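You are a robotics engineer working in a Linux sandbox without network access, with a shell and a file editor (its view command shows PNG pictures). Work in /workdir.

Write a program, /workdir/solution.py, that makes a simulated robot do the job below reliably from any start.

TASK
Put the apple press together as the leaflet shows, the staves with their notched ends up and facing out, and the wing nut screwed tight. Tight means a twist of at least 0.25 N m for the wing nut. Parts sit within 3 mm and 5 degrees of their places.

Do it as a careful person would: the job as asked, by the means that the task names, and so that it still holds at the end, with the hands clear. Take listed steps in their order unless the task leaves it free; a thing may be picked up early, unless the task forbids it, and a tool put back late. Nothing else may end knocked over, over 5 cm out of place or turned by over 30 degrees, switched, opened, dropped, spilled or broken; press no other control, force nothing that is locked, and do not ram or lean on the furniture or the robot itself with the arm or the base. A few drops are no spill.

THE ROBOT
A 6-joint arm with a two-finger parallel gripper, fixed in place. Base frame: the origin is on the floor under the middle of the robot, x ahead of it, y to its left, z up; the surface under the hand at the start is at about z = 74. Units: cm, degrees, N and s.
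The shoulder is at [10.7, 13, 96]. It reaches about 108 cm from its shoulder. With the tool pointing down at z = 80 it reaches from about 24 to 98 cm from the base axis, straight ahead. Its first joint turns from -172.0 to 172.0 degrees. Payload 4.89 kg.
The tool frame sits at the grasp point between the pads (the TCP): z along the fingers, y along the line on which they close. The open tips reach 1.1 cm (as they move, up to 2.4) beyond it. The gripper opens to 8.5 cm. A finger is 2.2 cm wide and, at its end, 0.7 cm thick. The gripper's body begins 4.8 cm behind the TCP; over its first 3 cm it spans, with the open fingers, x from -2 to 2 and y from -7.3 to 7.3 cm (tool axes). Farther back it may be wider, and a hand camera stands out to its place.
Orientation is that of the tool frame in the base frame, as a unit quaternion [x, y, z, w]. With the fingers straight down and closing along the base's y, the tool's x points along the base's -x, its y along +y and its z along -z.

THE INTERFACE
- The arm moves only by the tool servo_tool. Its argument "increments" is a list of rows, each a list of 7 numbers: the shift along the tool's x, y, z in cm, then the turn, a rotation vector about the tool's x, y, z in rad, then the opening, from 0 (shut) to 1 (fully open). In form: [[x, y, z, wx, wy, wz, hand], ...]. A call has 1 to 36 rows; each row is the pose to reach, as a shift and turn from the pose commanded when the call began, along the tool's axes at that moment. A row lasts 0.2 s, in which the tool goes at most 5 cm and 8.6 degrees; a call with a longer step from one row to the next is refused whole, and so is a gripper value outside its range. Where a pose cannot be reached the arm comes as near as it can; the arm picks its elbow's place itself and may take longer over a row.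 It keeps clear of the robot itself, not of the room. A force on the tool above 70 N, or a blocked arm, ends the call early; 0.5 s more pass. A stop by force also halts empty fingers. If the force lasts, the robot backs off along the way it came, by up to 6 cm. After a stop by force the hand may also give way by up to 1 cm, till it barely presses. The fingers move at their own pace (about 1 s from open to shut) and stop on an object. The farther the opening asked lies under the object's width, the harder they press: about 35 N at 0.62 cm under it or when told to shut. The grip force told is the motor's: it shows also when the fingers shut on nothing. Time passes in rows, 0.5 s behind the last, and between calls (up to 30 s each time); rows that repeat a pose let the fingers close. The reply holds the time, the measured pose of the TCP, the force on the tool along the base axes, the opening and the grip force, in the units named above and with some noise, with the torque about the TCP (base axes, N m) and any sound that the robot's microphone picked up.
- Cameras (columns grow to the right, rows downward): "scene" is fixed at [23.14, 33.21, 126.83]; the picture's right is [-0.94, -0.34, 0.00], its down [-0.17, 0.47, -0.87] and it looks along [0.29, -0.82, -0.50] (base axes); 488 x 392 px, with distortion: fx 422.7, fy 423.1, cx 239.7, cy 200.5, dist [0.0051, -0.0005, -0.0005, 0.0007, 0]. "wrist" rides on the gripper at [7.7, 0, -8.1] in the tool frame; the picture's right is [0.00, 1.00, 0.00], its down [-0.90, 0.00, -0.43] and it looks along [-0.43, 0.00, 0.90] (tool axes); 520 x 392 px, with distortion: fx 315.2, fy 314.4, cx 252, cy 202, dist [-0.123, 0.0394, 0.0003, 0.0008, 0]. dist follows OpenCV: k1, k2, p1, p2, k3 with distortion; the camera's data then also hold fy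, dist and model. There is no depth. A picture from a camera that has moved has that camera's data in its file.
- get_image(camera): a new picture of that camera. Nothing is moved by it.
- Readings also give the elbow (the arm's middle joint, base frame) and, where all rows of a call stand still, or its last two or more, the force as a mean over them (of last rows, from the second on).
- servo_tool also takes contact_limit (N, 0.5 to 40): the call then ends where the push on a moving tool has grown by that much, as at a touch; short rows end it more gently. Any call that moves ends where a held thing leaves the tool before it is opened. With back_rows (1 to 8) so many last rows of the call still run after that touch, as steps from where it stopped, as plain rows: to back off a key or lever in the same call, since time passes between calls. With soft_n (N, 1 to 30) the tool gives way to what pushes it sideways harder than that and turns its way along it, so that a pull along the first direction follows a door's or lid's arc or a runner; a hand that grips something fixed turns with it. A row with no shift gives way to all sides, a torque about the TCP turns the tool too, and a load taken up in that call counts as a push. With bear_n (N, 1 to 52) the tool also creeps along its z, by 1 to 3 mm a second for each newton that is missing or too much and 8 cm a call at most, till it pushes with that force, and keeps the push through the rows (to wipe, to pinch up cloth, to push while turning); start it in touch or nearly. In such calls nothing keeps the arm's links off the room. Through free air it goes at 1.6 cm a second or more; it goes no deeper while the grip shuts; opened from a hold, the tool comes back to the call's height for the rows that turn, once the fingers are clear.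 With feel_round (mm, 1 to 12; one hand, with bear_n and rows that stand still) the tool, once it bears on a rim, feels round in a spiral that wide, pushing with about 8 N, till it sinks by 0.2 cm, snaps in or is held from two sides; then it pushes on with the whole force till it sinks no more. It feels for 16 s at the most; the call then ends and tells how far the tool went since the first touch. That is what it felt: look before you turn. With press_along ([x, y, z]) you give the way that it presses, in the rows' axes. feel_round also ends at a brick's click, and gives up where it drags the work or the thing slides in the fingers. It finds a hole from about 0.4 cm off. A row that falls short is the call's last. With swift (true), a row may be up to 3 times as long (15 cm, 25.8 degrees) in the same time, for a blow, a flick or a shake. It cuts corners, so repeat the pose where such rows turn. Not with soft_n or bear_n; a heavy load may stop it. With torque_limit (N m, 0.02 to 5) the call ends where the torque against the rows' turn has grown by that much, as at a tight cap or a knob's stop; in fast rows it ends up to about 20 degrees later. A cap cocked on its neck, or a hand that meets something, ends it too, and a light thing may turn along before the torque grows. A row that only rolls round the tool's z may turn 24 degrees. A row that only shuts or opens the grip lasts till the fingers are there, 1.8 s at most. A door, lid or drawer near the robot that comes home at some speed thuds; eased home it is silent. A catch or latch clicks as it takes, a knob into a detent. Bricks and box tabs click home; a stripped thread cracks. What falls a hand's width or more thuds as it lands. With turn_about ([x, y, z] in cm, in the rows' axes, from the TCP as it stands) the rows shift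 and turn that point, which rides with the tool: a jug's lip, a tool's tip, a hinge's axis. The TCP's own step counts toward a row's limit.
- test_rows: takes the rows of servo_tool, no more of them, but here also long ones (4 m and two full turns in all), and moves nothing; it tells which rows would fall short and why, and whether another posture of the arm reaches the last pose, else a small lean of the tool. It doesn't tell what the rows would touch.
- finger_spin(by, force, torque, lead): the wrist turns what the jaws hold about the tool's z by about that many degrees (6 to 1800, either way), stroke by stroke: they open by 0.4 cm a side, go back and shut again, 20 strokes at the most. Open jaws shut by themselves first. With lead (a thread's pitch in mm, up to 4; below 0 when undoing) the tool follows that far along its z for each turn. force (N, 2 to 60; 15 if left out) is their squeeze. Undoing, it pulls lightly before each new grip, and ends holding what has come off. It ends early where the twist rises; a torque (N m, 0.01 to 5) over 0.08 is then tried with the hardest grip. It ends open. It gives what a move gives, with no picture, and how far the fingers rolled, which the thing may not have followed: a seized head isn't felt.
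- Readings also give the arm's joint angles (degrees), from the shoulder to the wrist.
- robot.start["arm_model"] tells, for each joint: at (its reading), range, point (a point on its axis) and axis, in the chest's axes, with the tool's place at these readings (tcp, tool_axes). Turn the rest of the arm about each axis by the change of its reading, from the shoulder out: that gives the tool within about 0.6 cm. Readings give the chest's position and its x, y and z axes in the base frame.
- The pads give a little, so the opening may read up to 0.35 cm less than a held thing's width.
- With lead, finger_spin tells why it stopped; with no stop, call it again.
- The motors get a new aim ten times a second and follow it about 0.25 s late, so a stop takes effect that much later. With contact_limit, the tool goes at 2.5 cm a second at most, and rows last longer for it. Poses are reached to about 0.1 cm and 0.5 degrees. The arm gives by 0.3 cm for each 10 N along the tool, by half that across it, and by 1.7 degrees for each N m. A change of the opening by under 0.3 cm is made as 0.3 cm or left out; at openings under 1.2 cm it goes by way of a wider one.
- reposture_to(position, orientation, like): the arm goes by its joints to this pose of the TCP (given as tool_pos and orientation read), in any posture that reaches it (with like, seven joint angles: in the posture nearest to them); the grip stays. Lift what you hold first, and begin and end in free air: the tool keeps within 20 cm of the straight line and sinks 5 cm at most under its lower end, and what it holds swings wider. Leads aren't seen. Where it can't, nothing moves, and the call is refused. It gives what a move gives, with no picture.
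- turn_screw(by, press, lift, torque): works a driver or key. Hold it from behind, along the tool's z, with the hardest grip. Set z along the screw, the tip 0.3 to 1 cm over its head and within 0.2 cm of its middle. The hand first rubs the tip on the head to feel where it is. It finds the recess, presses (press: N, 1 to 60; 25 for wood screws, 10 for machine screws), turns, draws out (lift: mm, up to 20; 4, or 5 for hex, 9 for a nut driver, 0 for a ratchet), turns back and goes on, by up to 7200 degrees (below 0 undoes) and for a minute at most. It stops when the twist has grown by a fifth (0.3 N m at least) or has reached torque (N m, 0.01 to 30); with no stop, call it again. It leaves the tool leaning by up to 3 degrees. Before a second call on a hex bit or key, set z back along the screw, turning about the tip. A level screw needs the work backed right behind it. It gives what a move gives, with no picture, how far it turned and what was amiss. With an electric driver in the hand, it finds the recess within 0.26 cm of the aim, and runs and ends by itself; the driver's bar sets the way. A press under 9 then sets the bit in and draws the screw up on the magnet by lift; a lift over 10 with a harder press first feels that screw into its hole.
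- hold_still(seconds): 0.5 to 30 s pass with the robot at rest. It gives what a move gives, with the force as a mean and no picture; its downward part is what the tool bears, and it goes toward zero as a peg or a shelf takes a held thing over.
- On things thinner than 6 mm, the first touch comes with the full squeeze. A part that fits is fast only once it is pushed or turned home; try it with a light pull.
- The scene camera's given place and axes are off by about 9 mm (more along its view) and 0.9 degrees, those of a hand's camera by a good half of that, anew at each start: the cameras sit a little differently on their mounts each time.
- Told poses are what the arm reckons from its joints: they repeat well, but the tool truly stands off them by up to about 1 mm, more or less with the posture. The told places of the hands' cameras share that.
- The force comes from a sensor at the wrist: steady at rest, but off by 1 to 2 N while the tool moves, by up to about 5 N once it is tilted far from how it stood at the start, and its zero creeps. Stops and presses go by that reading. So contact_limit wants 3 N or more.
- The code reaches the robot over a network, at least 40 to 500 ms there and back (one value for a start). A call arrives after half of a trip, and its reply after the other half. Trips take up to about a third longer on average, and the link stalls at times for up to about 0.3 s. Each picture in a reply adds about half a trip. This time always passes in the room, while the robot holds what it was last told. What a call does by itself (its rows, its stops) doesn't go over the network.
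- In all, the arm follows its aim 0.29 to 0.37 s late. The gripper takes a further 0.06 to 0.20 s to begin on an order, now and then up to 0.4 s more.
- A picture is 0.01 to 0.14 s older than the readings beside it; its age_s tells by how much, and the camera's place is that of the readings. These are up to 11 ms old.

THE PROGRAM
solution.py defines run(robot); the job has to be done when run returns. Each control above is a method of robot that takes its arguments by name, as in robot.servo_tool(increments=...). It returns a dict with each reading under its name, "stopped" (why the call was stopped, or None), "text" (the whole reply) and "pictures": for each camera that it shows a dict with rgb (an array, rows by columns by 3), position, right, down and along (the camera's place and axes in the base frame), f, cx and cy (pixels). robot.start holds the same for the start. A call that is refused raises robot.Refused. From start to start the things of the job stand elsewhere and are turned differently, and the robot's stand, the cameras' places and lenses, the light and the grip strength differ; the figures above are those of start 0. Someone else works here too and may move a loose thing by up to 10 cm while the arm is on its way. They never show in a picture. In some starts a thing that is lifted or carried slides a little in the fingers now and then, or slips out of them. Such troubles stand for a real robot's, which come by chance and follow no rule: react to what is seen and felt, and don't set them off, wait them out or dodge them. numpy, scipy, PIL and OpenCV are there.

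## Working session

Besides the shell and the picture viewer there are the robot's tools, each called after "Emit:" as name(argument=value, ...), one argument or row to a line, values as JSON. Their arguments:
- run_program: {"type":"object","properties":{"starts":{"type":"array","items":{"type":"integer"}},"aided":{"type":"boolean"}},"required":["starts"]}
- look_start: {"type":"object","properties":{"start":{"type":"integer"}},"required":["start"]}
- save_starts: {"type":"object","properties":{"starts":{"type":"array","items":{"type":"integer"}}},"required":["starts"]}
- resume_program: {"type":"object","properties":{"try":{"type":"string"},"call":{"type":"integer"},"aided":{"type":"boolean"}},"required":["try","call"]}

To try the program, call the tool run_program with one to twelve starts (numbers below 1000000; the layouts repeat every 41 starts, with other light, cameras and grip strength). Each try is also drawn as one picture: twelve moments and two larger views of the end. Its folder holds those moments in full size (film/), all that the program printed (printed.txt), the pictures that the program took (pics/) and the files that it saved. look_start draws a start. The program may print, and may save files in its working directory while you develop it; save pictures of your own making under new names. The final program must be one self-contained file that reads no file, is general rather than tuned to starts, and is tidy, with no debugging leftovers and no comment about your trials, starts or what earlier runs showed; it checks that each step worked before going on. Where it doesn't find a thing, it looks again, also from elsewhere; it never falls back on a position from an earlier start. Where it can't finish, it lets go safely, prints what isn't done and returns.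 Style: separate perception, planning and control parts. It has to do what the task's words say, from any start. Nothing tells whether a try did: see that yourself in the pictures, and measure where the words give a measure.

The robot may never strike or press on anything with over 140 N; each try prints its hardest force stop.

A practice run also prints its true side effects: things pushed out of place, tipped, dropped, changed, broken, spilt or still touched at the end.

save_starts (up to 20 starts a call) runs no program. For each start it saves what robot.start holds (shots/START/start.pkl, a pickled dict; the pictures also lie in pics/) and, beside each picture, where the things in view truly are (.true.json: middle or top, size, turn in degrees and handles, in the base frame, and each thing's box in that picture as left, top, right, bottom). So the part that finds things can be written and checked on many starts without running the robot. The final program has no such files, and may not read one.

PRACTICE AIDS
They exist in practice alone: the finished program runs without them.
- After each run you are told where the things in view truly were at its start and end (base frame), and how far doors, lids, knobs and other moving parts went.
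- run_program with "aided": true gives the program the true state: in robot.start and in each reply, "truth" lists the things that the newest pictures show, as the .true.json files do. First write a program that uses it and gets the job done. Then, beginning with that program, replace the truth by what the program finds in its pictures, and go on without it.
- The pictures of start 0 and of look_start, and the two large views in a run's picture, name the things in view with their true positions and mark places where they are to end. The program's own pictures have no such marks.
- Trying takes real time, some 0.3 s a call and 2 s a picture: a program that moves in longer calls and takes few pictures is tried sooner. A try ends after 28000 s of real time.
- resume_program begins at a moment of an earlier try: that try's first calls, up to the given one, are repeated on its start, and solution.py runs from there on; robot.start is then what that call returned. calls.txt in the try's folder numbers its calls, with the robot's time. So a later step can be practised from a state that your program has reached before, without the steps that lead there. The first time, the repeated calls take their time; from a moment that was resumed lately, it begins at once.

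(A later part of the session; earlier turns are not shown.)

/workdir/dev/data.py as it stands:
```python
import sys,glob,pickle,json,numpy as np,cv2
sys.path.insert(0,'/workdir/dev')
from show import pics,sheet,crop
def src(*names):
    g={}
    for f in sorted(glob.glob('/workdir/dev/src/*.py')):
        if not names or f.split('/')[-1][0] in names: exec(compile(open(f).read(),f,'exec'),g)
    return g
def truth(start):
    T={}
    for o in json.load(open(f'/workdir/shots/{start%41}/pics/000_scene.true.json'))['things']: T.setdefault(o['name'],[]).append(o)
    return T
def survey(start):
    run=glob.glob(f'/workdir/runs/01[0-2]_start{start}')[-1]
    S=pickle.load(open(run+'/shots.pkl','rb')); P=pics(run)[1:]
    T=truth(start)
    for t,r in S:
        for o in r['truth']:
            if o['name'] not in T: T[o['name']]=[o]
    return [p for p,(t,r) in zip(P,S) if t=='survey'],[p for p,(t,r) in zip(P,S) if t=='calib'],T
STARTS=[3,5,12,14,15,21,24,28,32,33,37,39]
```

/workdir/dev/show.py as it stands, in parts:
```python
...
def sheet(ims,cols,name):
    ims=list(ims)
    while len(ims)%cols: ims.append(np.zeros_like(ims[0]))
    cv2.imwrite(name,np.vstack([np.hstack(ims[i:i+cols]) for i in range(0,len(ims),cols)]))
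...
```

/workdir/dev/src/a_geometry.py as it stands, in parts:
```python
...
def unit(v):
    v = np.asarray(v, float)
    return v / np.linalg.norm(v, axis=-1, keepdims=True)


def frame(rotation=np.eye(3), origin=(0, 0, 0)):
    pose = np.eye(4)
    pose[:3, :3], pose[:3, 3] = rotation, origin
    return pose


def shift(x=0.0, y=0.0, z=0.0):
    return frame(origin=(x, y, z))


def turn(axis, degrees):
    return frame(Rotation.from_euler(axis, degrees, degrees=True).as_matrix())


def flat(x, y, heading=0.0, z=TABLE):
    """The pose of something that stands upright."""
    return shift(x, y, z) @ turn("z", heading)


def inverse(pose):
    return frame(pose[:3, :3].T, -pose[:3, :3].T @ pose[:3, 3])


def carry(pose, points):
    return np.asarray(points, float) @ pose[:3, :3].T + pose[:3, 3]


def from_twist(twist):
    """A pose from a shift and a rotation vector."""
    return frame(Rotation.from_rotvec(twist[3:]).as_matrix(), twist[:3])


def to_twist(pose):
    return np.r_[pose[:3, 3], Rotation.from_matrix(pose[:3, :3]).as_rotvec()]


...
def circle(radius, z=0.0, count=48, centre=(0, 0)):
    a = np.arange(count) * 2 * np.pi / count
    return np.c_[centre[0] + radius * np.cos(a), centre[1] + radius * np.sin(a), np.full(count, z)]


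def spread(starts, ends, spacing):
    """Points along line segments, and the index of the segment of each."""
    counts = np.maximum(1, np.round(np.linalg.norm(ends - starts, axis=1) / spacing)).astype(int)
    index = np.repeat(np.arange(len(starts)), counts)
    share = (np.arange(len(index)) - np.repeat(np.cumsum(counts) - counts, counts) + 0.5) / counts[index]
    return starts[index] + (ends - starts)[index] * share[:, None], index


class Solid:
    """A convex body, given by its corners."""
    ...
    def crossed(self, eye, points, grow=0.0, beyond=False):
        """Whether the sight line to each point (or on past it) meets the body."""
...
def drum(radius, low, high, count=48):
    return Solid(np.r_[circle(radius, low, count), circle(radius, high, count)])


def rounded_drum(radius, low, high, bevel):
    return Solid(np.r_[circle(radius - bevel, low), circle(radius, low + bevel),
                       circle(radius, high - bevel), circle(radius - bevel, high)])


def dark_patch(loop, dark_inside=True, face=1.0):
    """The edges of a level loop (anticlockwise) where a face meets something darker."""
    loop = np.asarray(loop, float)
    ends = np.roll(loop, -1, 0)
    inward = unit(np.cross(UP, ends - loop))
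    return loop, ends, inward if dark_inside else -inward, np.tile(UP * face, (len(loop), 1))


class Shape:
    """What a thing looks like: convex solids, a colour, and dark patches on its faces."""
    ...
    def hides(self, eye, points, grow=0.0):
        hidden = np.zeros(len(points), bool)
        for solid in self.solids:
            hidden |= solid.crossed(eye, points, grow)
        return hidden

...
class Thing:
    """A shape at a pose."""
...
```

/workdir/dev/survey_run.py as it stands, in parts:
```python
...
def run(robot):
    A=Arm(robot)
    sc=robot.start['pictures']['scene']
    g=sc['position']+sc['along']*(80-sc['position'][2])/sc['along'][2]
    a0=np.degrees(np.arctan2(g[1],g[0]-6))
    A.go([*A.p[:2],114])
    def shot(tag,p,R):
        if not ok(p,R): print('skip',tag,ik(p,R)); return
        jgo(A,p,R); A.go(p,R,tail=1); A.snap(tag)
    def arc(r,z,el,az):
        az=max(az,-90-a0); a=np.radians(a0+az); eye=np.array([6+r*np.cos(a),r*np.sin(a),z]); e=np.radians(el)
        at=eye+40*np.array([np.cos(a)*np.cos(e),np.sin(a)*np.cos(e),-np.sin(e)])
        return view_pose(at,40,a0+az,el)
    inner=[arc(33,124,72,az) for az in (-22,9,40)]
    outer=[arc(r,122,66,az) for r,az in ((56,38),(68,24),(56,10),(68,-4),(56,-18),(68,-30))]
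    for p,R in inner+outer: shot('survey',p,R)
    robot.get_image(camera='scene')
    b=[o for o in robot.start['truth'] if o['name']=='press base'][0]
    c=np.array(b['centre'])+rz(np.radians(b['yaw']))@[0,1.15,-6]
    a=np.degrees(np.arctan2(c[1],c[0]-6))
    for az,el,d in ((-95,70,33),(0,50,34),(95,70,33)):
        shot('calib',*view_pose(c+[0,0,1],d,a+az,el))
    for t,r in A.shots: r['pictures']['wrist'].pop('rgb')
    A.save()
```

```bash
cd /workdir; cat > dev/src/b_shapes.py <<'E'
# =============================================================================
# Shapes of the things and of the hand
# =============================================================================
# Each part's origin is the middle of its underside.  A stave's notch faces its +x.

RIM_RADIUS, RIM_TOP, PAN_BOTTOM = 9.5, 4.4, 1.8
RING_TOP, RING_INNER, RING_OUTER = 4.2, 5.0, 7.35
POCKET_INNER, POCKET_OUTER, POCKET_HALF = 5.33, 6.87, 1.97
FLOOR, SPINDLE_RADIUS, SPINDLE_TOP = 2.4, 0.6, 19.9
STAVE_HALF, STAVE_INNER, STAVE_OUTER, STAVE_NOTCH, STAVE_TIP = 1.9, 5.4, 6.8, 6.5, 6.2
STAVE_SHOULDER, STAVE_BEVEL, STAVE_HEIGHT = 8.6, 10.5, 11.0
STAVE_MIDDLE = (STAVE_INNER + STAVE_OUTER) / 2
SIEVE_RADIUS, SIEVE_TOP, SIEVE_INNER, SIEVE_OUTER, SIEVE_HOLE = 4.6, 0.3, 2.25, 3.8, 0.24
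HUB_RADIUS, HUB_TOP, BORE = 1.2, 2.4, 0.68
HOOP_INNER, HOOP_OUTER, HOOP_HEIGHT, LUG_END, LUG_HALF = 6.55, 6.8, 1.8, 9.6, 0.7
DISC_RADIUS, DISC_TOP, TUBE_RADIUS, TUBE_TOP = 4.9, 1.2, 1.4, 9.2
BLOCK_LONG, BLOCK_WIDE, BLOCK_TOP = 4.4, 2.1, 2.4
COLLAR_RADIUS, COLLAR_TOP = 1.85, 1.2
NUT_RADIUS, NUT_TOP, WING_HALF = 1.2, 2.2, 0.25
WING = [(1.1, 0.35), (2.3, 0.9), (2.8, 2.2), (2.7, 3.1), (2.35, 3.4), (1.9, 3.3), (1.1, 2.1)]
LEAFLET_HALF, LEAFLET_LENGTH, LEAFLET_LEAN = 21.0, 29.7, 27.0


def arc_section(inner, outer, half, z):
    """A section with a flat inner side and a rounded outer side."""
    y = np.linspace(-half, half, 5)
    x = np.sqrt(outer ** 2 - y ** 2)
    return np.c_[np.r_[inner, x, inner], np.r_[-half, y, half], np.full(7, z)]


def octagon(apothem, z):
    return carry(turn("z", 22.5), circle(apothem / np.cos(np.pi / 8), z, 8))


def make_base():
    """The spout points along +x, in line with the first pocket."""
    pan = drum(RIM_RADIUS, PAN_BOTTOM, RIM_TOP, 72)
    spout = box((RIM_RADIUS - 0.2, 11.8), (-1.1, 1.1), (PAN_BOTTOM, 3.7))
    spindle = drum(SPINDLE_RADIUS, FLOOR, SPINDLE_TOP, 16)
    pocket = arc_section(POCKET_INNER, POCKET_OUTER, POCKET_HALF, RING_TOP)
    patches = [dark_patch(carry(turn("z", 45 * k), pocket)) for k in range(8)]
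    patches.append(dark_patch(octagon(RING_OUTER, RING_TOP), dark_inside=False))
    shape = Shape("base", "red", [pan, spout, spindle], patches, outlined=[pan, spout])
    shape.hides = lambda eye, points, grow=0.0: spindle.crossed(eye, points, grow + 0.15)
    return shape


def make_stave():
    def section(outer, z):
        return arc_section(STAVE_INNER, outer, STAVE_HALF, z) - [STAVE_MIDDLE, 0, 0]

    body = Solid(np.r_[section(STAVE_OUTER, 0), section(STAVE_OUTER, STAVE_SHOULDER)])
    head = Solid(np.r_[section(STAVE_NOTCH, STAVE_SHOULDER - 1), section(STAVE_NOTCH, STAVE_BEVEL),
                       section(STAVE_TIP, STAVE_HEIGHT)])
    return Shape("stave", "oak", [body, head])


def sieve_holes():
    return np.r_[circle(SIEVE_INNER, SIEVE_TOP, 8), circle(SIEVE_OUTER, SIEVE_TOP, 16)]


def make_strainer():
    patches = [dark_patch(circle(SIEVE_HOLE, SIEVE_TOP, 6, hole) + 0.0) for hole in sieve_holes()]
    patches.append(dark_patch(circle(BORE, HUB_TOP, 24)))
    solids = [drum(SIEVE_RADIUS, 0, SIEVE_TOP), drum(HUB_RADIUS, 0, HUB_TOP, 24)]
    return Shape("strainer", "steel", solids, patches, outlined=[])


def make_hoop():
    count = 40
    outer, inner = circle(HOOP_OUTER, 0, count), circle(HOOP_INNER, 0, count)
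    solids = []
    for k in range(count):
        foot = np.array([outer[k - 1], outer[k], inner[k - 1], inner[k]])
        solids.append(Solid(np.r_[foot, foot + HOOP_HEIGHT * UP]))
    solids += [box((side * HOOP_INNER + side * 0.1, side * LUG_END), (-LUG_HALF, LUG_HALF), (0, HOOP_HEIGHT))
               for side in (1, -1)]
    return Shape("hoop", "iron", solids)


def make_follower():
    solids = [drum(DISC_RADIUS, 0, DISC_TOP), drum(TUBE_RADIUS, 0.5, TUBE_TOP, 32)]
    return Shape("follower", "beech", solids, [dark_patch(circle(BORE, TUBE_TOP, 24))])


def make_block():
    solid = box((-BLOCK_LONG, BLOCK_LONG), (-BLOCK_WIDE, BLOCK_WIDE), (0, BLOCK_TOP))
    return Shape("block", "walnut", [solid])


def make_collar():
    return Shape("collar", "brass", [rounded_drum(COLLAR_RADIUS, 0, COLLAR_TOP, 0.08)])


def make_nut():
    wings = [Solid([(side * x, y, z) for x, z in WING for y in (-WING_HALF, WING_HALF)]) for side in (1, -1)]
    return Shape("wing nut", "red", [rounded_drum(NUT_RADIUS, 0, NUT_TOP, 0.08)] + wings)


def make_leaflet():
    """The origin is the middle of the lower edge; the sheet leans back toward +x."""
    top = LEAFLET_LENGTH * np.array([np.sin(np.radians(LEAFLET_LEAN)), np.cos(np.radians(LEAFLET_LEAN))])
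    section = [(0, 0), (top[0], top[1]), (top[0] + 1, top[1]), (19, 0)]
    return Shape("leaflet", "paper", [Solid([(x, y, z) for x, z in section for y in (-LEAFLET_HALF, LEAFLET_HALF)])])


BASE, STAVE, STRAINER, HOOP = make_base(), make_stave(), make_strainer(), make_hoop()
FOLLOWER, BLOCK, COLLAR, NUT = make_follower(), make_block(), make_collar(), make_nut()
LEAFLET = make_leaflet()
HOLDER = Shape("stave holder", "pine", [box((-10.6, 10.6), (-4.6, 4.6), (0, 2.6))])

WIDEST = 8.5
CAMERA_MOUNT = shift(7.675, 0, -8.04) @ turn("y", -25.46) @ turn("z", 90)


def tip_reach(opening):
    """How far the fingertips stand beyond the grasp point."""
    return 5.72 * np.sqrt(1 - ((opening / 2 - 0.57) / 5.72) ** 2) - 3.31


def make_hand(opening):
    """The gripper in the tool's frame: the two pads first, then the rest."""
    h, tip = opening / 2, tip_reach(opening)
    knuckle = np.radians(46.0 * (1 - opening / WIDEST))
    elbow = (3.06 + 3.17 * np.cos(knuckle - 0.12), -8.3 + 3.17 * np.sin(knuckle - 0.12))

    def link(side, a, b, half_x, thick):
        ring = circle(thick, count=8)[:, :2]
        return Solid([(x, side * y, z) for y, z in np.r_[ring + a, ring + b] for x in (-half_x, half_x)])

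    pads = [box((-1.1, 1.1), (side * h, side * (h + 0.72)), (tip - 3.75, tip)) for side in (1, -1)]
    rest = []
    for side in (1, -1):
        rest += [box((-0.8, 0.8), (side * (h + 0.7), side * (h + 1.4)), (tip - 4.5, tip - 0.8)),
                 link(side, (h + 0.75, tip - 4.45), (h + 2.55, tip - 5.1), 1.35, 0.62),
                 link(side, (h + 2.55, tip - 5.1), elbow, 1.2, 0.7),
                 link(side, (3.06, -8.3), elbow, 1.2, 0.7),
                 link(side, (1.32, -7.7), (h + 0.75, tip - 4.45), 1.95, 0.6)]
    rest.append(box((-2, 2), (-4.3, 4.3), (-9.6, -6.5)))
    return Shape("hand", "iron", pads + rest)

E
cat > dev/src/c_pictures.py <<'E'
# =============================================================================
# Perception: pictures, colours and the fitting of shapes to edges
# =============================================================================

# Hue is (G - B) / (R - B) and saturation (R - B) / R, with the table taken as grey.
# Each colour: the ranges of hue and of saturation that belong to it.
COLOURS = {
    "red": ((-0.15, 0.18), (0.30, 1.10)),
    "walnut": ((0.325, 0.44), (0.30, 0.64)),
    "oak": ((0.385, 0.535), (0.45, 0.90)),
    "beech": ((0.44, 0.60), (0.36, 0.68)),
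    "pine": ((0.555, 0.70), (0.24, 0.52)),
    "brass": ((0.53, 0.95), (0.44, 1.10)),
    "warm": ((0.33, 0.95), (0.25, 1.10)),
}


def step(values, edge, width):
    return np.clip((values - edge) / width + 0.5, 0, 1)


def sample(image, pixels):
    """The image's values at pixel positions (any leading shape), interpolated."""
    where = np.ascontiguousarray(pixels.reshape(-1, 2), np.float32)
    padded = np.zeros((-(-len(where) // 1024) * 1024 or 1024, 2), np.float32)
    padded[:len(where)] = where
    values = cv2.remap(image, padded.reshape(-1, 1024, 2), None, cv2.INTER_LINEAR, borderMode=cv2.BORDER_REPLICATE)
    return values.reshape(-1, *image.shape[2:])[:len(where)].reshape(*pixels.shape[:-1], *image.shape[2:])


class Eye:
    """What is known of the hand's camera: where it sits and what it takes for grey."""

    def __init__(self):
        self.mount = CAMERA_MOUNT.copy()
        self.grey = None

    def balance(self, images):
        pixels = np.concatenate([image[:240:3, ::3].reshape(-1, 3) for image in images]).astype(float) + 1
        pixels = pixels[(pixels.min(1) > 0.72 * pixels.max(1)) & (pixels.max(1) > 70) & (pixels.max(1) < 245)]
        tint = np.log(pixels / pixels[:, 1:2])
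        middle = np.median(tint, 0)
        for reach in (0.06, 0.04, 0.03, 0.03):
            middle = np.median(tint[np.abs(tint - middle).max(1) < reach], 0)
        self.grey = np.exp(middle)


class Picture:
    """A picture of the hand's camera, with the pose of the tool when it was taken."""

    def __init__(self, data, eye, opening):
        self.eye, self.opening, self.raw = eye, opening, np.asarray(data["rgb"])
        axes = np.array([data["right"], data["down"], data["along"]], float).T
        self.tool = frame(Rotation.from_matrix(axes).as_matrix(), data["position"]) @ inverse(CAMERA_MOUNT)
        self.focal = np.array([data["f"], data.get("fy", data["f"])], float)
        self.centre = np.array([data["cx"], data["cy"]], float)
        self.distortion = np.array(data.get("dist", np.zeros(5)), float)
        self.size = np.array(self.raw.shape[1::-1])
        self.maps = {}

    @property
    def camera(self):
        return self.tool @ self.eye.mount

    def lens(self, points):
        """Pixels of points given in the camera's axes; far off for those out of view."""
        depth = np.maximum(points[..., 2], 1e-3)
        x, y = np.clip(points[..., 0] / depth, -1.6, 1.6), np.clip(points[..., 1] / depth, -1.6, 1.6)
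        k1, k2, p1, p2, k3 = self.distortion
        r = x * x + y * y
        bulge = 1 + r * (k1 + r * (k2 + r * k3))
        u = x * bulge + 2 * p1 * x * y + p2 * (r + 2 * x * x)
        v = y * bulge + p1 * (r + 2 * y * y) + 2 * p2 * x * y
        return np.stack([u, v], -1) * self.focal + self.centre

    def project(self, points):
        return self.lens(carry(inverse(self.camera), points))

    def within(self, pixels, margin=2):
        return ((pixels > margin) & (pixels < self.size - 1 - margin)).all(-1)

    def shows(self, pixels):
        """Whether pixels lie in the picture and clear of the fingers."""
        return self.within(pixels) & (sample(self.map("fingers"), pixels) < 0.5)

    def paint(self, shape, pose, mask=None):
        """The mask of a shape whose pose is given in the base frame."""
        mask = np.zeros(self.size[::-1], np.float32) if mask is None else mask
        view = inverse(self.camera) @ pose
        for solid in shape.solids:
            points = carry(view, np.r_[solid.corners, spread(solid.starts, solid.ends, 1.5)[0]])
            points = points[points[:, 2] > 1]
            if len(points) > 2:
                hull = cv2.convexHull(np.round(self.lens(points) * 8).astype(np.int32))
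                cv2.fillConvexPoly(mask, hull, 1.0, shift=3)
        return mask

    def map(self, name):
        if name not in self.maps:
            self.maps[name] = self.make_map(name).astype(np.float32)
        return self.maps[name]

    def make_map(self, name):
        if name == "fingers":
            return cv2.dilate(self.paint(make_hand(self.opening), self.tool), np.ones((9, 9), np.uint8))
        if name == "rgb":
            rgb = self.raw / self.eye.grey
            level = rgb[:250:2, ::2].reshape(-1, 3)
            level = level[(np.ptp(level, axis=1) < 0.07 * level[:, 1]) & (level[:, 1] > 55), 1]
            return rgb / (np.median(level) if len(level) > 500 else 125.0)
        if name == "light":
            return self.map("rgb") @ np.float32([0.5, 0.35, 0.15])
        red, green, blue = cv2.split(cv2.GaussianBlur(self.map("rgb"), (0, 0), 0.7))
        saturation = (red - blue) / (red + 0.02)
        if name == "iron":
            return (1 - step(np.abs(saturation), 0.2, 0.1)) * (1 - step(green / self.map("ground"), 0.70, 0.2))
        if name == "ground":
            return cv2.blur(cv2.morphologyEx(green, cv2.MORPH_CLOSE, np.ones((35, 35), np.uint8)), (15, 15)).clip(0.6, 1.1)
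        if name == "table":
            return (1 - step(np.abs(saturation), 0.06, 0.03)) * step(green, 0.55, 0.1)
        if name == "paper":
            return step(saturation, 0.055, 0.03) * (1 - step(saturation, 0.2, 0.04)) * step(green, 1.05, 0.15)
        (hue_low, hue_high), (low, high) = COLOURS[name]
        hue = (green - blue) / np.maximum(red - blue, 0.02)
        return (step(hue, hue_low, 0.04) * (1 - step(hue, hue_high, 0.04))
                * step(saturation, low, 0.08) * (1 - step(saturation, high, 0.08)) * step(red, 0.13, 0.06))


class Edges:
    """The edges of a thing in one picture: where its shape puts them, and where they are seen."""

    def __init__(self, picture, thing, reach, others=(), held=False):
        self.picture, self.thing, self.held = picture, thing, held
        view = self.view()
        eye = inverse(view)[:3, 3]
        spacing = 3.0 * np.linalg.norm(eye - thing.shape.middle) / picture.focal[0]
        points, tangent, outward, patch = thing.shape.edges(eye, spacing)
        pixels = picture.lens(carry(view, points))
        along = picture.lens(carry(view, points + 0.01 * unit(tangent))) - pixels
        keep = picture.within(pixels, 4) & (np.linalg.norm(along, axis=1) > 1e-3)
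        along = along / np.maximum(np.linalg.norm(along, axis=1, keepdims=True), 1e-9)
        normal = along[:, ::-1] * [1, -1]
        out = picture.lens(carry(view, points + 0.01 * unit(outward))) - pixels
        normal *= np.where((normal * out).sum(1) < 0, -1, 1)[:, None]
        keep &= sample(picture.map("fingers"), pixels) < 0.5
        world = picture.camera @ view
        for other in others:
            if other is not thing and keep.any():
                relative = inverse(other.pose) @ world
                keep[keep] = ~other.shape.hides(carry(relative, eye), carry(relative, points[keep]), 0.05)
        self.points, self.normal, self.patch = points[keep], normal[keep], patch[keep]
        self.seen, self.weight = self.search(pixels[keep], along[keep], reach)

    def view(self):
        """The thing's pose in the camera's axes; a held thing's pose is in the tool's frame."""
        camera = self.picture.eye.mount if self.held else self.picture.camera
        return inverse(camera) @ self.thing.pose

    def search(self, pixels, along, reach):
        """Looks across each expected edge for a change of colour of the right kind."""
        if not len(pixels):
            return pixels, np.zeros(0)
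        offsets = np.arange(-reach - 2, reach + 2.01, 0.5)
        lines = pixels[:, None] + offsets[:, None] * self.normal[:, None]
        picture, colour = self.picture, self.thing.shape.colour
        rgb = sum(sample(picture.map("rgb"), lines + side * along[:, None]) for side in (-0.7, 0.7)) / 2
        slope = (rgb[:, 2:] - rgb[:, :-2])[:, 3:-3]
        strength = np.linalg.norm(slope, axis=2)
        score = np.maximum(-slope @ [0.7, 0.5, 0.3], 0)
        if not self.patch.all():
            belongs = sample(picture.map(colour), lines)
            leaves = np.clip(belongs[:, :-8] - belongs[:, 8:], 0, 1)
            score = np.where(self.patch[:, None], score, strength * leaves)
        strength = np.where(self.patch[:, None], score, strength)
        peak = np.zeros(score.shape, bool)
        peak[:, 1:-1] = (strength[:, 1:-1] >= strength[:, :-2]) & (strength[:, 1:-1] > strength[:, 2:])
        offsets = offsets[4:-4]
        rank = np.sqrt(score) * peak * np.exp(-0.5 * (offsets / (0.8 * reach)) ** 2)
        best = np.clip(rank.argmax(1), 1, len(offsets) - 2)
        rows = np.arange(len(best))
        before, at, after = (strength[rows, best + k] for k in (-1, 0, 1))
        finer = np.clip(0.5 * (before - after) / np.minimum(before - 2 * at + after, -1e-6), -0.5, 0.5)
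        weight = step(score[rows, best] * peak[rows, best], 0.06, 0.06)
        return pixels + (offsets[best] + 0.5 * finer)[:, None] * self.normal, weight

    def misfit(self):
        return ((self.picture.lens(carry(self.view(), self.points)) - self.seen) * self.normal).sum(1)

    def slopes(self):
        """How the misfit changes with a twist of the thing and with one of the camera."""
        view = self.view()
        inside = carry(view, self.points)
        at = self.picture.lens(inside)
        slope = np.stack([((self.picture.lens(inside + 1e-3 * axis) - at) * self.normal).sum(1) / 1e-3
                          for axis in np.eye(3)], 1)
        local = slope @ view[:3, :3]
        return np.c_[local, np.cross(self.points, local)], -np.c_[slope, np.cross(inside, slope)]

    def agreement(self, tolerance=1.0):
        """The number of edge points that are seen where the shape puts them, and of all."""
        return float(((np.abs(self.misfit()) < tolerance) * self.weight).sum()), len(self.points)


STANDING = np.array([3.0, 3.0, 0.03, 0.002, 0.002, 0.5])
ANY_WAY = np.array([2.0, 2.0, 2.0, 0.3, 0.3, 0.3])
MOUNT_PLAY = np.array([0.5, 0.5, 0.5, 0.012, 0.012, 0.012])
EDGE_NOISE = 1.0


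def fit(thing, pictures, play=STANDING, reaches=(8, 4, 2.5, 2), others=(), held=False, calibrate=False):
    """Moves the thing until its edges lie on those in the pictures.

    play is how far each of its six freedoms may be off; with calibrate the camera's
    mount is found as well.  Returns the share of its edges that is then seen in place.
    """
    eye, prior = pictures[0].eye, thing.pose.copy()
    firmness = 1 / np.r_[play, MOUNT_PLAY if calibrate else np.full(6, 1e-6)] ** 2
    for reach in reaches:
        found = [Edges(picture, thing, reach, others, held) for picture in pictures]
        found = [edges for edges in found if len(edges.points)]
        for scale in (0.5 * reach, 0.35 * reach, 0.25 * reach):
            off = np.r_[to_twist(inverse(prior) @ thing.pose), to_twist(inverse(CAMERA_MOUNT) @ eye.mount) * calibrate]
            normal, right = np.diag(firmness), firmness * off
            for edges in found:
                misfit, slopes = edges.misfit(), np.hstack(edges.slopes())
                weight = edges.weight / (1 + (misfit / scale) ** 2) ** 2 / EDGE_NOISE ** 2
                normal = normal + slopes.T @ (slopes * weight[:, None])
                right = right + slopes.T @ (misfit * weight)
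            change = -np.linalg.solve(normal, right)
            thing.pose = thing.pose @ from_twist(change[:6])
            if calibrate:
                eye.mount = eye.mount @ from_twist(change[6:])
    good, total = np.sum([edges.agreement() for edges in found] + [(0, 0)], axis=0)
    return good / max(total, 25)

E
cat > dev/vis.py <<'E'
import numpy as np, cv2
def overlay(g,pic,things,held=(),k=3,box=None,others=(),reach=3,margin=25):
    E=[g['Edges'](pic,t,reach,others,False) for t in things]+[g['Edges'](pic,t,reach,others,True) for t in held]
    U=[pic.lens(g['carry'](e.view(),e.points)) for e in E]
    if box is None:
        A=np.concatenate(U+[np.zeros((0,2))])
        if not len(A): A=np.array([[200,150],[300,250.]])
        lo,hi=A.min(0)-margin,A.max(0)+margin; c=(lo+hi)/2; s=(hi-lo).max(); box=(c[0]-s/2,c[1]-s/2,s,s); k=k*160/s
    x,y,w,h=box
    im=cv2.warpAffine(pic.raw[:,:,::-1].copy(),np.array([[k,0,-k*x],[0,k,-k*y]],float),(int(round(w*k)),int(round(h*k))),flags=cv2.INTER_CUBIC)
    for e,u in zip(E,U):
        if not len(u): continue
        m=np.abs(e.misfit())
        for p,r,w_ in zip(u,m,e.weight):
            cv2.circle(im,tuple(np.round((p-[x,y])*k*8).astype(int)),9,(0,255,0) if r<1 and w_>.5 else (255,0,255),-1,cv2.LINE_AA,3)
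    return im
E
cat > dev/t_base.py <<'E'
from data import *; from vis import *
g=src(); globals().update(g)
np.set_printoptions(precision=2,suppress=True,linewidth=170)
import time
def true_base(T):
    o=T['press base'][0]; return flat(*o['centre'][:2],o['yaw']-90)@shift(x=-1.15)
if __name__=='__main__':
  for s in STARTS:
    P,C,T=survey(s); eye=Eye(); eye.balance([p['rgb'] for p in P])
    C=[Picture(c,eye,8.5) for c in C]
    b=Thing(BASE,true_base(T)); t=time.time()
    q=fit(b,C,reaches=(12,8,5,3,2,2),calibrate=True)
    d=to_twist(inverse(true_base(T))@b.pose); m=to_twist(inverse(CAMERA_MOUNT)@eye.mount)
    print(s,round(q,2),(b.pose[:3,3]-true_base(T)[:3,3]),np.degrees(d[5]).round(1),m[:3],np.degrees(m[3:]),round(time.time()-t,1))
    if s==3: sheet([overlay(g,c,[b],k=4) for c in C],3,'/workdir/v/a.png')
E
cd dev; python3 t_base.py
```

```text
3 0.74 [ 0.05 -0.07  0.05] -0.3 [ 0.34  0.18 -0.53] [-0.15  0.21  0.15] 0.1
5 0.76 [0.08 0.15 0.04] 0.1 [-0.47  0.21 -1.14] [ 1.27 -0.22  0.31] 0.1
12 0.78 [-0.01 -0.02  0.03] -0.5 [ 0.27  0.23 -0.02] [ 0.24  0.12 -0.02] 0.1
14 0.75 [-0.11  0.11  0.05] -0.1 [-0.02  0.17  0.67] [ 1.02 -0.09  0.12] 0.1
15 0.79 [-0.07 -0.05  0.02] 0.1 [-0.16  0.41 -1.36] [0.75 0.1  0.23] 0.1
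21 0.71 [ 0.12 -0.06  0.04] 0.0 [-0.08 -0.09  1.18] [ 0.21 -0.31  0.1 ] 0.1
24 0.74 [-0.15  0.04  0.04] -0.3 [ 0.17 -0.17  0.07] [ 0.71  0.07 -0.14] 0.1
28 0.75 [ 0.03 -0.02  0.03] -0.3 [-0.4   0.19 -0.39] [ 1.   -0.05  0.01] 0.1
32 0.74 [ 0.03 -0.08  0.04] -0.1 [ 0.66 -0.01  0.51] [0.41 0.33 0.03] 0.1
33 0.75 [0.01 0.02 0.04] -0.1 [0.5  0.08 0.82] [0.01 0.39 0.23] 0.1
37 0.74 [0.02 0.03 0.05] 0.4 [-0.01  0.23  0.01] [ 1.24 -0.54 -0.58] 0.1
39 0.76 [ 0.09 -0.01  0.02] 0.0 [ 0.07 -0.04 -0.59] [ 0.42 -0.01 -0.35] 0.1
```

View /workdir/v/a.png

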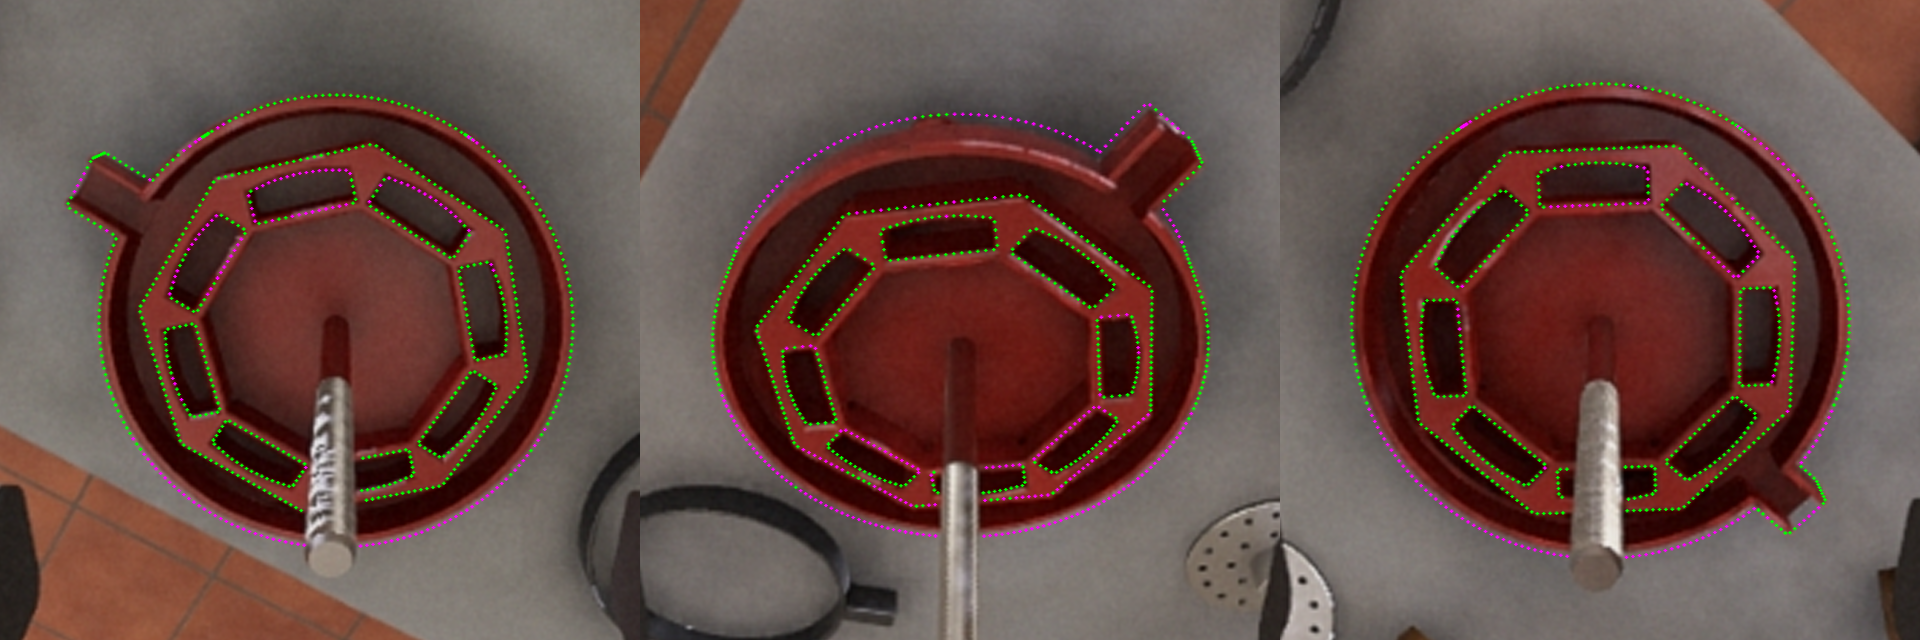

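```bash
cd /workdir; ls; ls dev dev/src runs; cat dev/src/a_geometry.py
```

```text
dev
pics
runs
shots
solution.py
start0
v
dev:
data.py
geo.py
lib0.py
sheet.py
show.py
src
survey_run.py
t_base.py
tab.py
vis.py

dev/src:
a_geometry.py
b_shapes.py
c_pictures.py

runs:
002_start1
004_start7
005_start7
006_start7
007_start0
008_start0
008_start10
009_start10
010_start12
010_start14
010_start15
010_start21
010_start24
010_start28
010_start3
010_start32
010_start33
010_start37
010_start39
010_start5
"""Puts the apple press together as its leaflet shows.

The parts go on in the leaflet's order: strainer, eight staves, hoop, follower,
pressing block, collar, wing nut.  The file has five parts: geometry and the
shapes of things, perception, planning, control, and the job itself.
Lengths are in cm; poses are 4 x 4 matrices in the robot's base frame.
"""
import itertools

import cv2
import numpy as np
from scipy import ndimage
from scipy.spatial import ConvexHull
from scipy.spatial.transform import Rotation

# =============================================================================
# Geometry
# =============================================================================

TABLE = 74.0
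UP = np.array([0.0, 0.0, 1.0])


def unit(v):
    v = np.asarray(v, float)
    return v / np.linalg.norm(v, axis=-1, keepdims=True)


def frame(rotation=np.eye(3), origin=(0, 0, 0)):
    pose = np.eye(4)
    pose[:3, :3], pose[:3, 3] = rotation, origin
    return pose


def shift(x=0.0, y=0.0, z=0.0):
    return frame(origin=(x, y, z))


def turn(axis, degrees):
    return frame(Rotation.from_euler(axis, degrees, degrees=True).as_matrix())


def flat(x, y, heading=0.0, z=TABLE):
    """The pose of something that stands upright."""
    return shift(x, y, z) @ turn("z", heading)


def inverse(pose):
    return frame(pose[:3, :3].T, -pose[:3, :3].T @ pose[:3, 3])


def carry(pose, points):
    return np.asarray(points, float) @ pose[:3, :3].T + pose[:3, 3]


def from_twist(twist):
    """A pose from a shift and a rotation vector."""
    return frame(Rotation.from_rotvec(twist[3:]).as_matrix(), twist[:3])


def to_twist(pose):
    return np.r_[pose[:3, 3], Rotation.from_matrix(pose[:3, :3]).as_rotvec()]


def between(a, b, share):
    return a @ from_twist(to_twist(inverse(a) @ b) * share)


def gap(a, b):
    """Distance and angle in degrees between two poses."""
    twist = to_twist(inverse(a) @ b)
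    return np.linalg.norm(twist[:3]), np.degrees(np.linalg.norm(twist[3:]))


def raised(pose, height):
    return shift(z=height) @ pose


def heading_of(pose):
    return np.degrees(np.arctan2(pose[1, 0], pose[0, 0]))


def lean_of(pose):
    return np.degrees(np.arccos(np.clip(pose[2, 2], -1, 1)))


def wrap(degrees, period=360.0):
    return (degrees + period / 2) % period - period / 2


def circle(radius, z=0.0, count=48, centre=(0, 0)):
    a = np.arange(count) * 2 * np.pi / count
    return np.c_[centre[0] + radius * np.cos(a), centre[1] + radius * np.sin(a), np.full(count, z)]


def spread(starts, ends, spacing):
    """Points along line segments, and the index of the segment of each."""
    counts = np.maximum(1, np.round(np.linalg.norm(ends - starts, axis=1) / spacing)).astype(int)
    index = np.repeat(np.arange(len(starts)), counts)
    share = (np.arange(len(index)) - np.repeat(np.cumsum(counts) - counts, counts) + 0.5) / counts[index]
    return starts[index] + (ends - starts)[index] * share[:, None], index


class Solid:
    """A convex body, given by its corners."""

    def __init__(self, points):
        points = np.asarray(points, float)
        hull = ConvexHull(points)
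        self.corners = points[hull.vertices]
        self.planes = np.unique(hull.equations.round(6), axis=0)
        self.middle = (points.min(0) + points.max(0)) / 2
        self.radius = np.linalg.norm(points - self.middle, axis=1).max()
        face, side = np.nonzero(hull.neighbors > np.arange(len(hull.neighbors))[:, None])
        normals = np.stack([hull.equations[face, :3], hull.equations[hull.neighbors[face, side], :3]], 1)
        real = (normals[:, 0] * normals[:, 1]).sum(1) < 0.9999
        self.normals = normals[real]
        self.starts = points[hull.simplices[face, (side + 1) % 3]][real]
        self.ends = points[hull.simplices[face, (side + 2) % 3]][real]

    def distance(self, points):
        """A lower bound of each point's distance; below zero inside."""
        return (points @ self.planes[:, :3].T + self.planes[:, 3]).max(-1)

    def crossed(self, eye, points, grow=0.0, beyond=False):
        """Whether the sight line to each point (or on past it) meets the body."""
        offset = self.planes[:, :3] @ eye + self.planes[:, 3] - grow
        slope = (points - eye) @ self.planes[:, :3].T
        where = -offset / np.where(np.abs(slope) < 1e-9, 1e-9, slope)
        enter = np.where(slope < 0, where, 0).max(1)
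        leave = np.where(slope >= 0, where, np.inf if beyond else 1).min(1, initial=1e9)
        return enter < np.minimum(leave, 1e9 if beyond else 1)

    def outline(self, eye):
        """The edges of the silhouette, with the outward direction at each."""
        facing = np.einsum("ijk,ik->ij", self.normals, eye - self.starts) > 0
        rim = facing[:, 0] != facing[:, 1]
        return self.starts[rim], self.ends[rim], self.normals[rim].sum(1)


def box(x, y, z):
    return Solid(list(itertools.product(x, y, z)))


def drum(radius, low, high, count=48):
    return Solid(np.r_[circle(radius, low, count), circle(radius, high, count)])


def rounded_drum(radius, low, high, bevel):
    return Solid(np.r_[circle(radius - bevel, low), circle(radius, low + bevel),
                       circle(radius, high - bevel), circle(radius - bevel, high)])


def dark_patch(loop, dark_inside=True, face=1.0):
    """The edges of a level loop (anticlockwise) where a face meets something darker."""
    loop = np.asarray(loop, float)
    ends = np.roll(loop, -1, 0)
    inward = unit(np.cross(UP, ends - loop))
    return loop, ends, inward if dark_inside else -inward, np.tile(UP * face, (len(loop), 1))


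class Shape:
    """What a thing looks like: convex solids, a colour, and dark patches on its faces."""

    def __init__(self, name, colour, solids, patches=(), outlined=None):
        self.name, self.colour, self.solids = name, colour, solids
        self.outlined = solids if outlined is None else outlined
        self.patches = [np.concatenate(column) for column in zip(*patches)]
        self.corners = np.concatenate([solid.corners for solid in solids])
        self.middle = (self.corners.min(0) + self.corners.max(0)) / 2
        self.radius = np.linalg.norm(self.corners - self.middle, axis=1).max()

    def distance(self, points):
        return np.min([solid.distance(points) for solid in self.solids], 0)

    def hides(self, eye, points, grow=0.0):
        hidden = np.zeros(len(points), bool)
        for solid in self.solids:
            hidden |= solid.crossed(eye, points, grow)
        return hidden

    def edges(self, eye, spacing):
        """Points on the edges seen from eye: place, tangent, outward way, and whether of a patch."""
        found = []
        for solid in self.outlined:
            starts, ends, outward = solid.outline(eye)
            points, index = spread(starts, ends, spacing)
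            free = np.ones(len(points), bool)
            for other in self.solids:
                if other is not solid:
                    free &= ~other.crossed(eye, points + 0.06 * unit(outward[index]), beyond=True)
            found.append((points[free], (ends - starts)[index][free], outward[index][free],
                          np.zeros(free.sum(), bool)))
        if self.patches:
            starts, ends, dark, face = self.patches
            points, index = spread(starts, ends, spacing)
            free = (unit(eye - points) * face[index]).sum(1) > 0.25
            free &= ~self.hides(eye, points + 0.03 * face[index], -0.01)
            found.append((points[free], (ends - starts)[index][free], dark[index][free],
                          np.ones(free.sum(), bool)))
        return [np.concatenate(column) for column in zip(*found)]


class Thing:
    """A shape at a pose."""

    def __init__(self, shape, pose):
        self.shape, self.pose = shape, pose

    @property
    def middle(self):
        return carry(self.pose, self.shape.middle)
```

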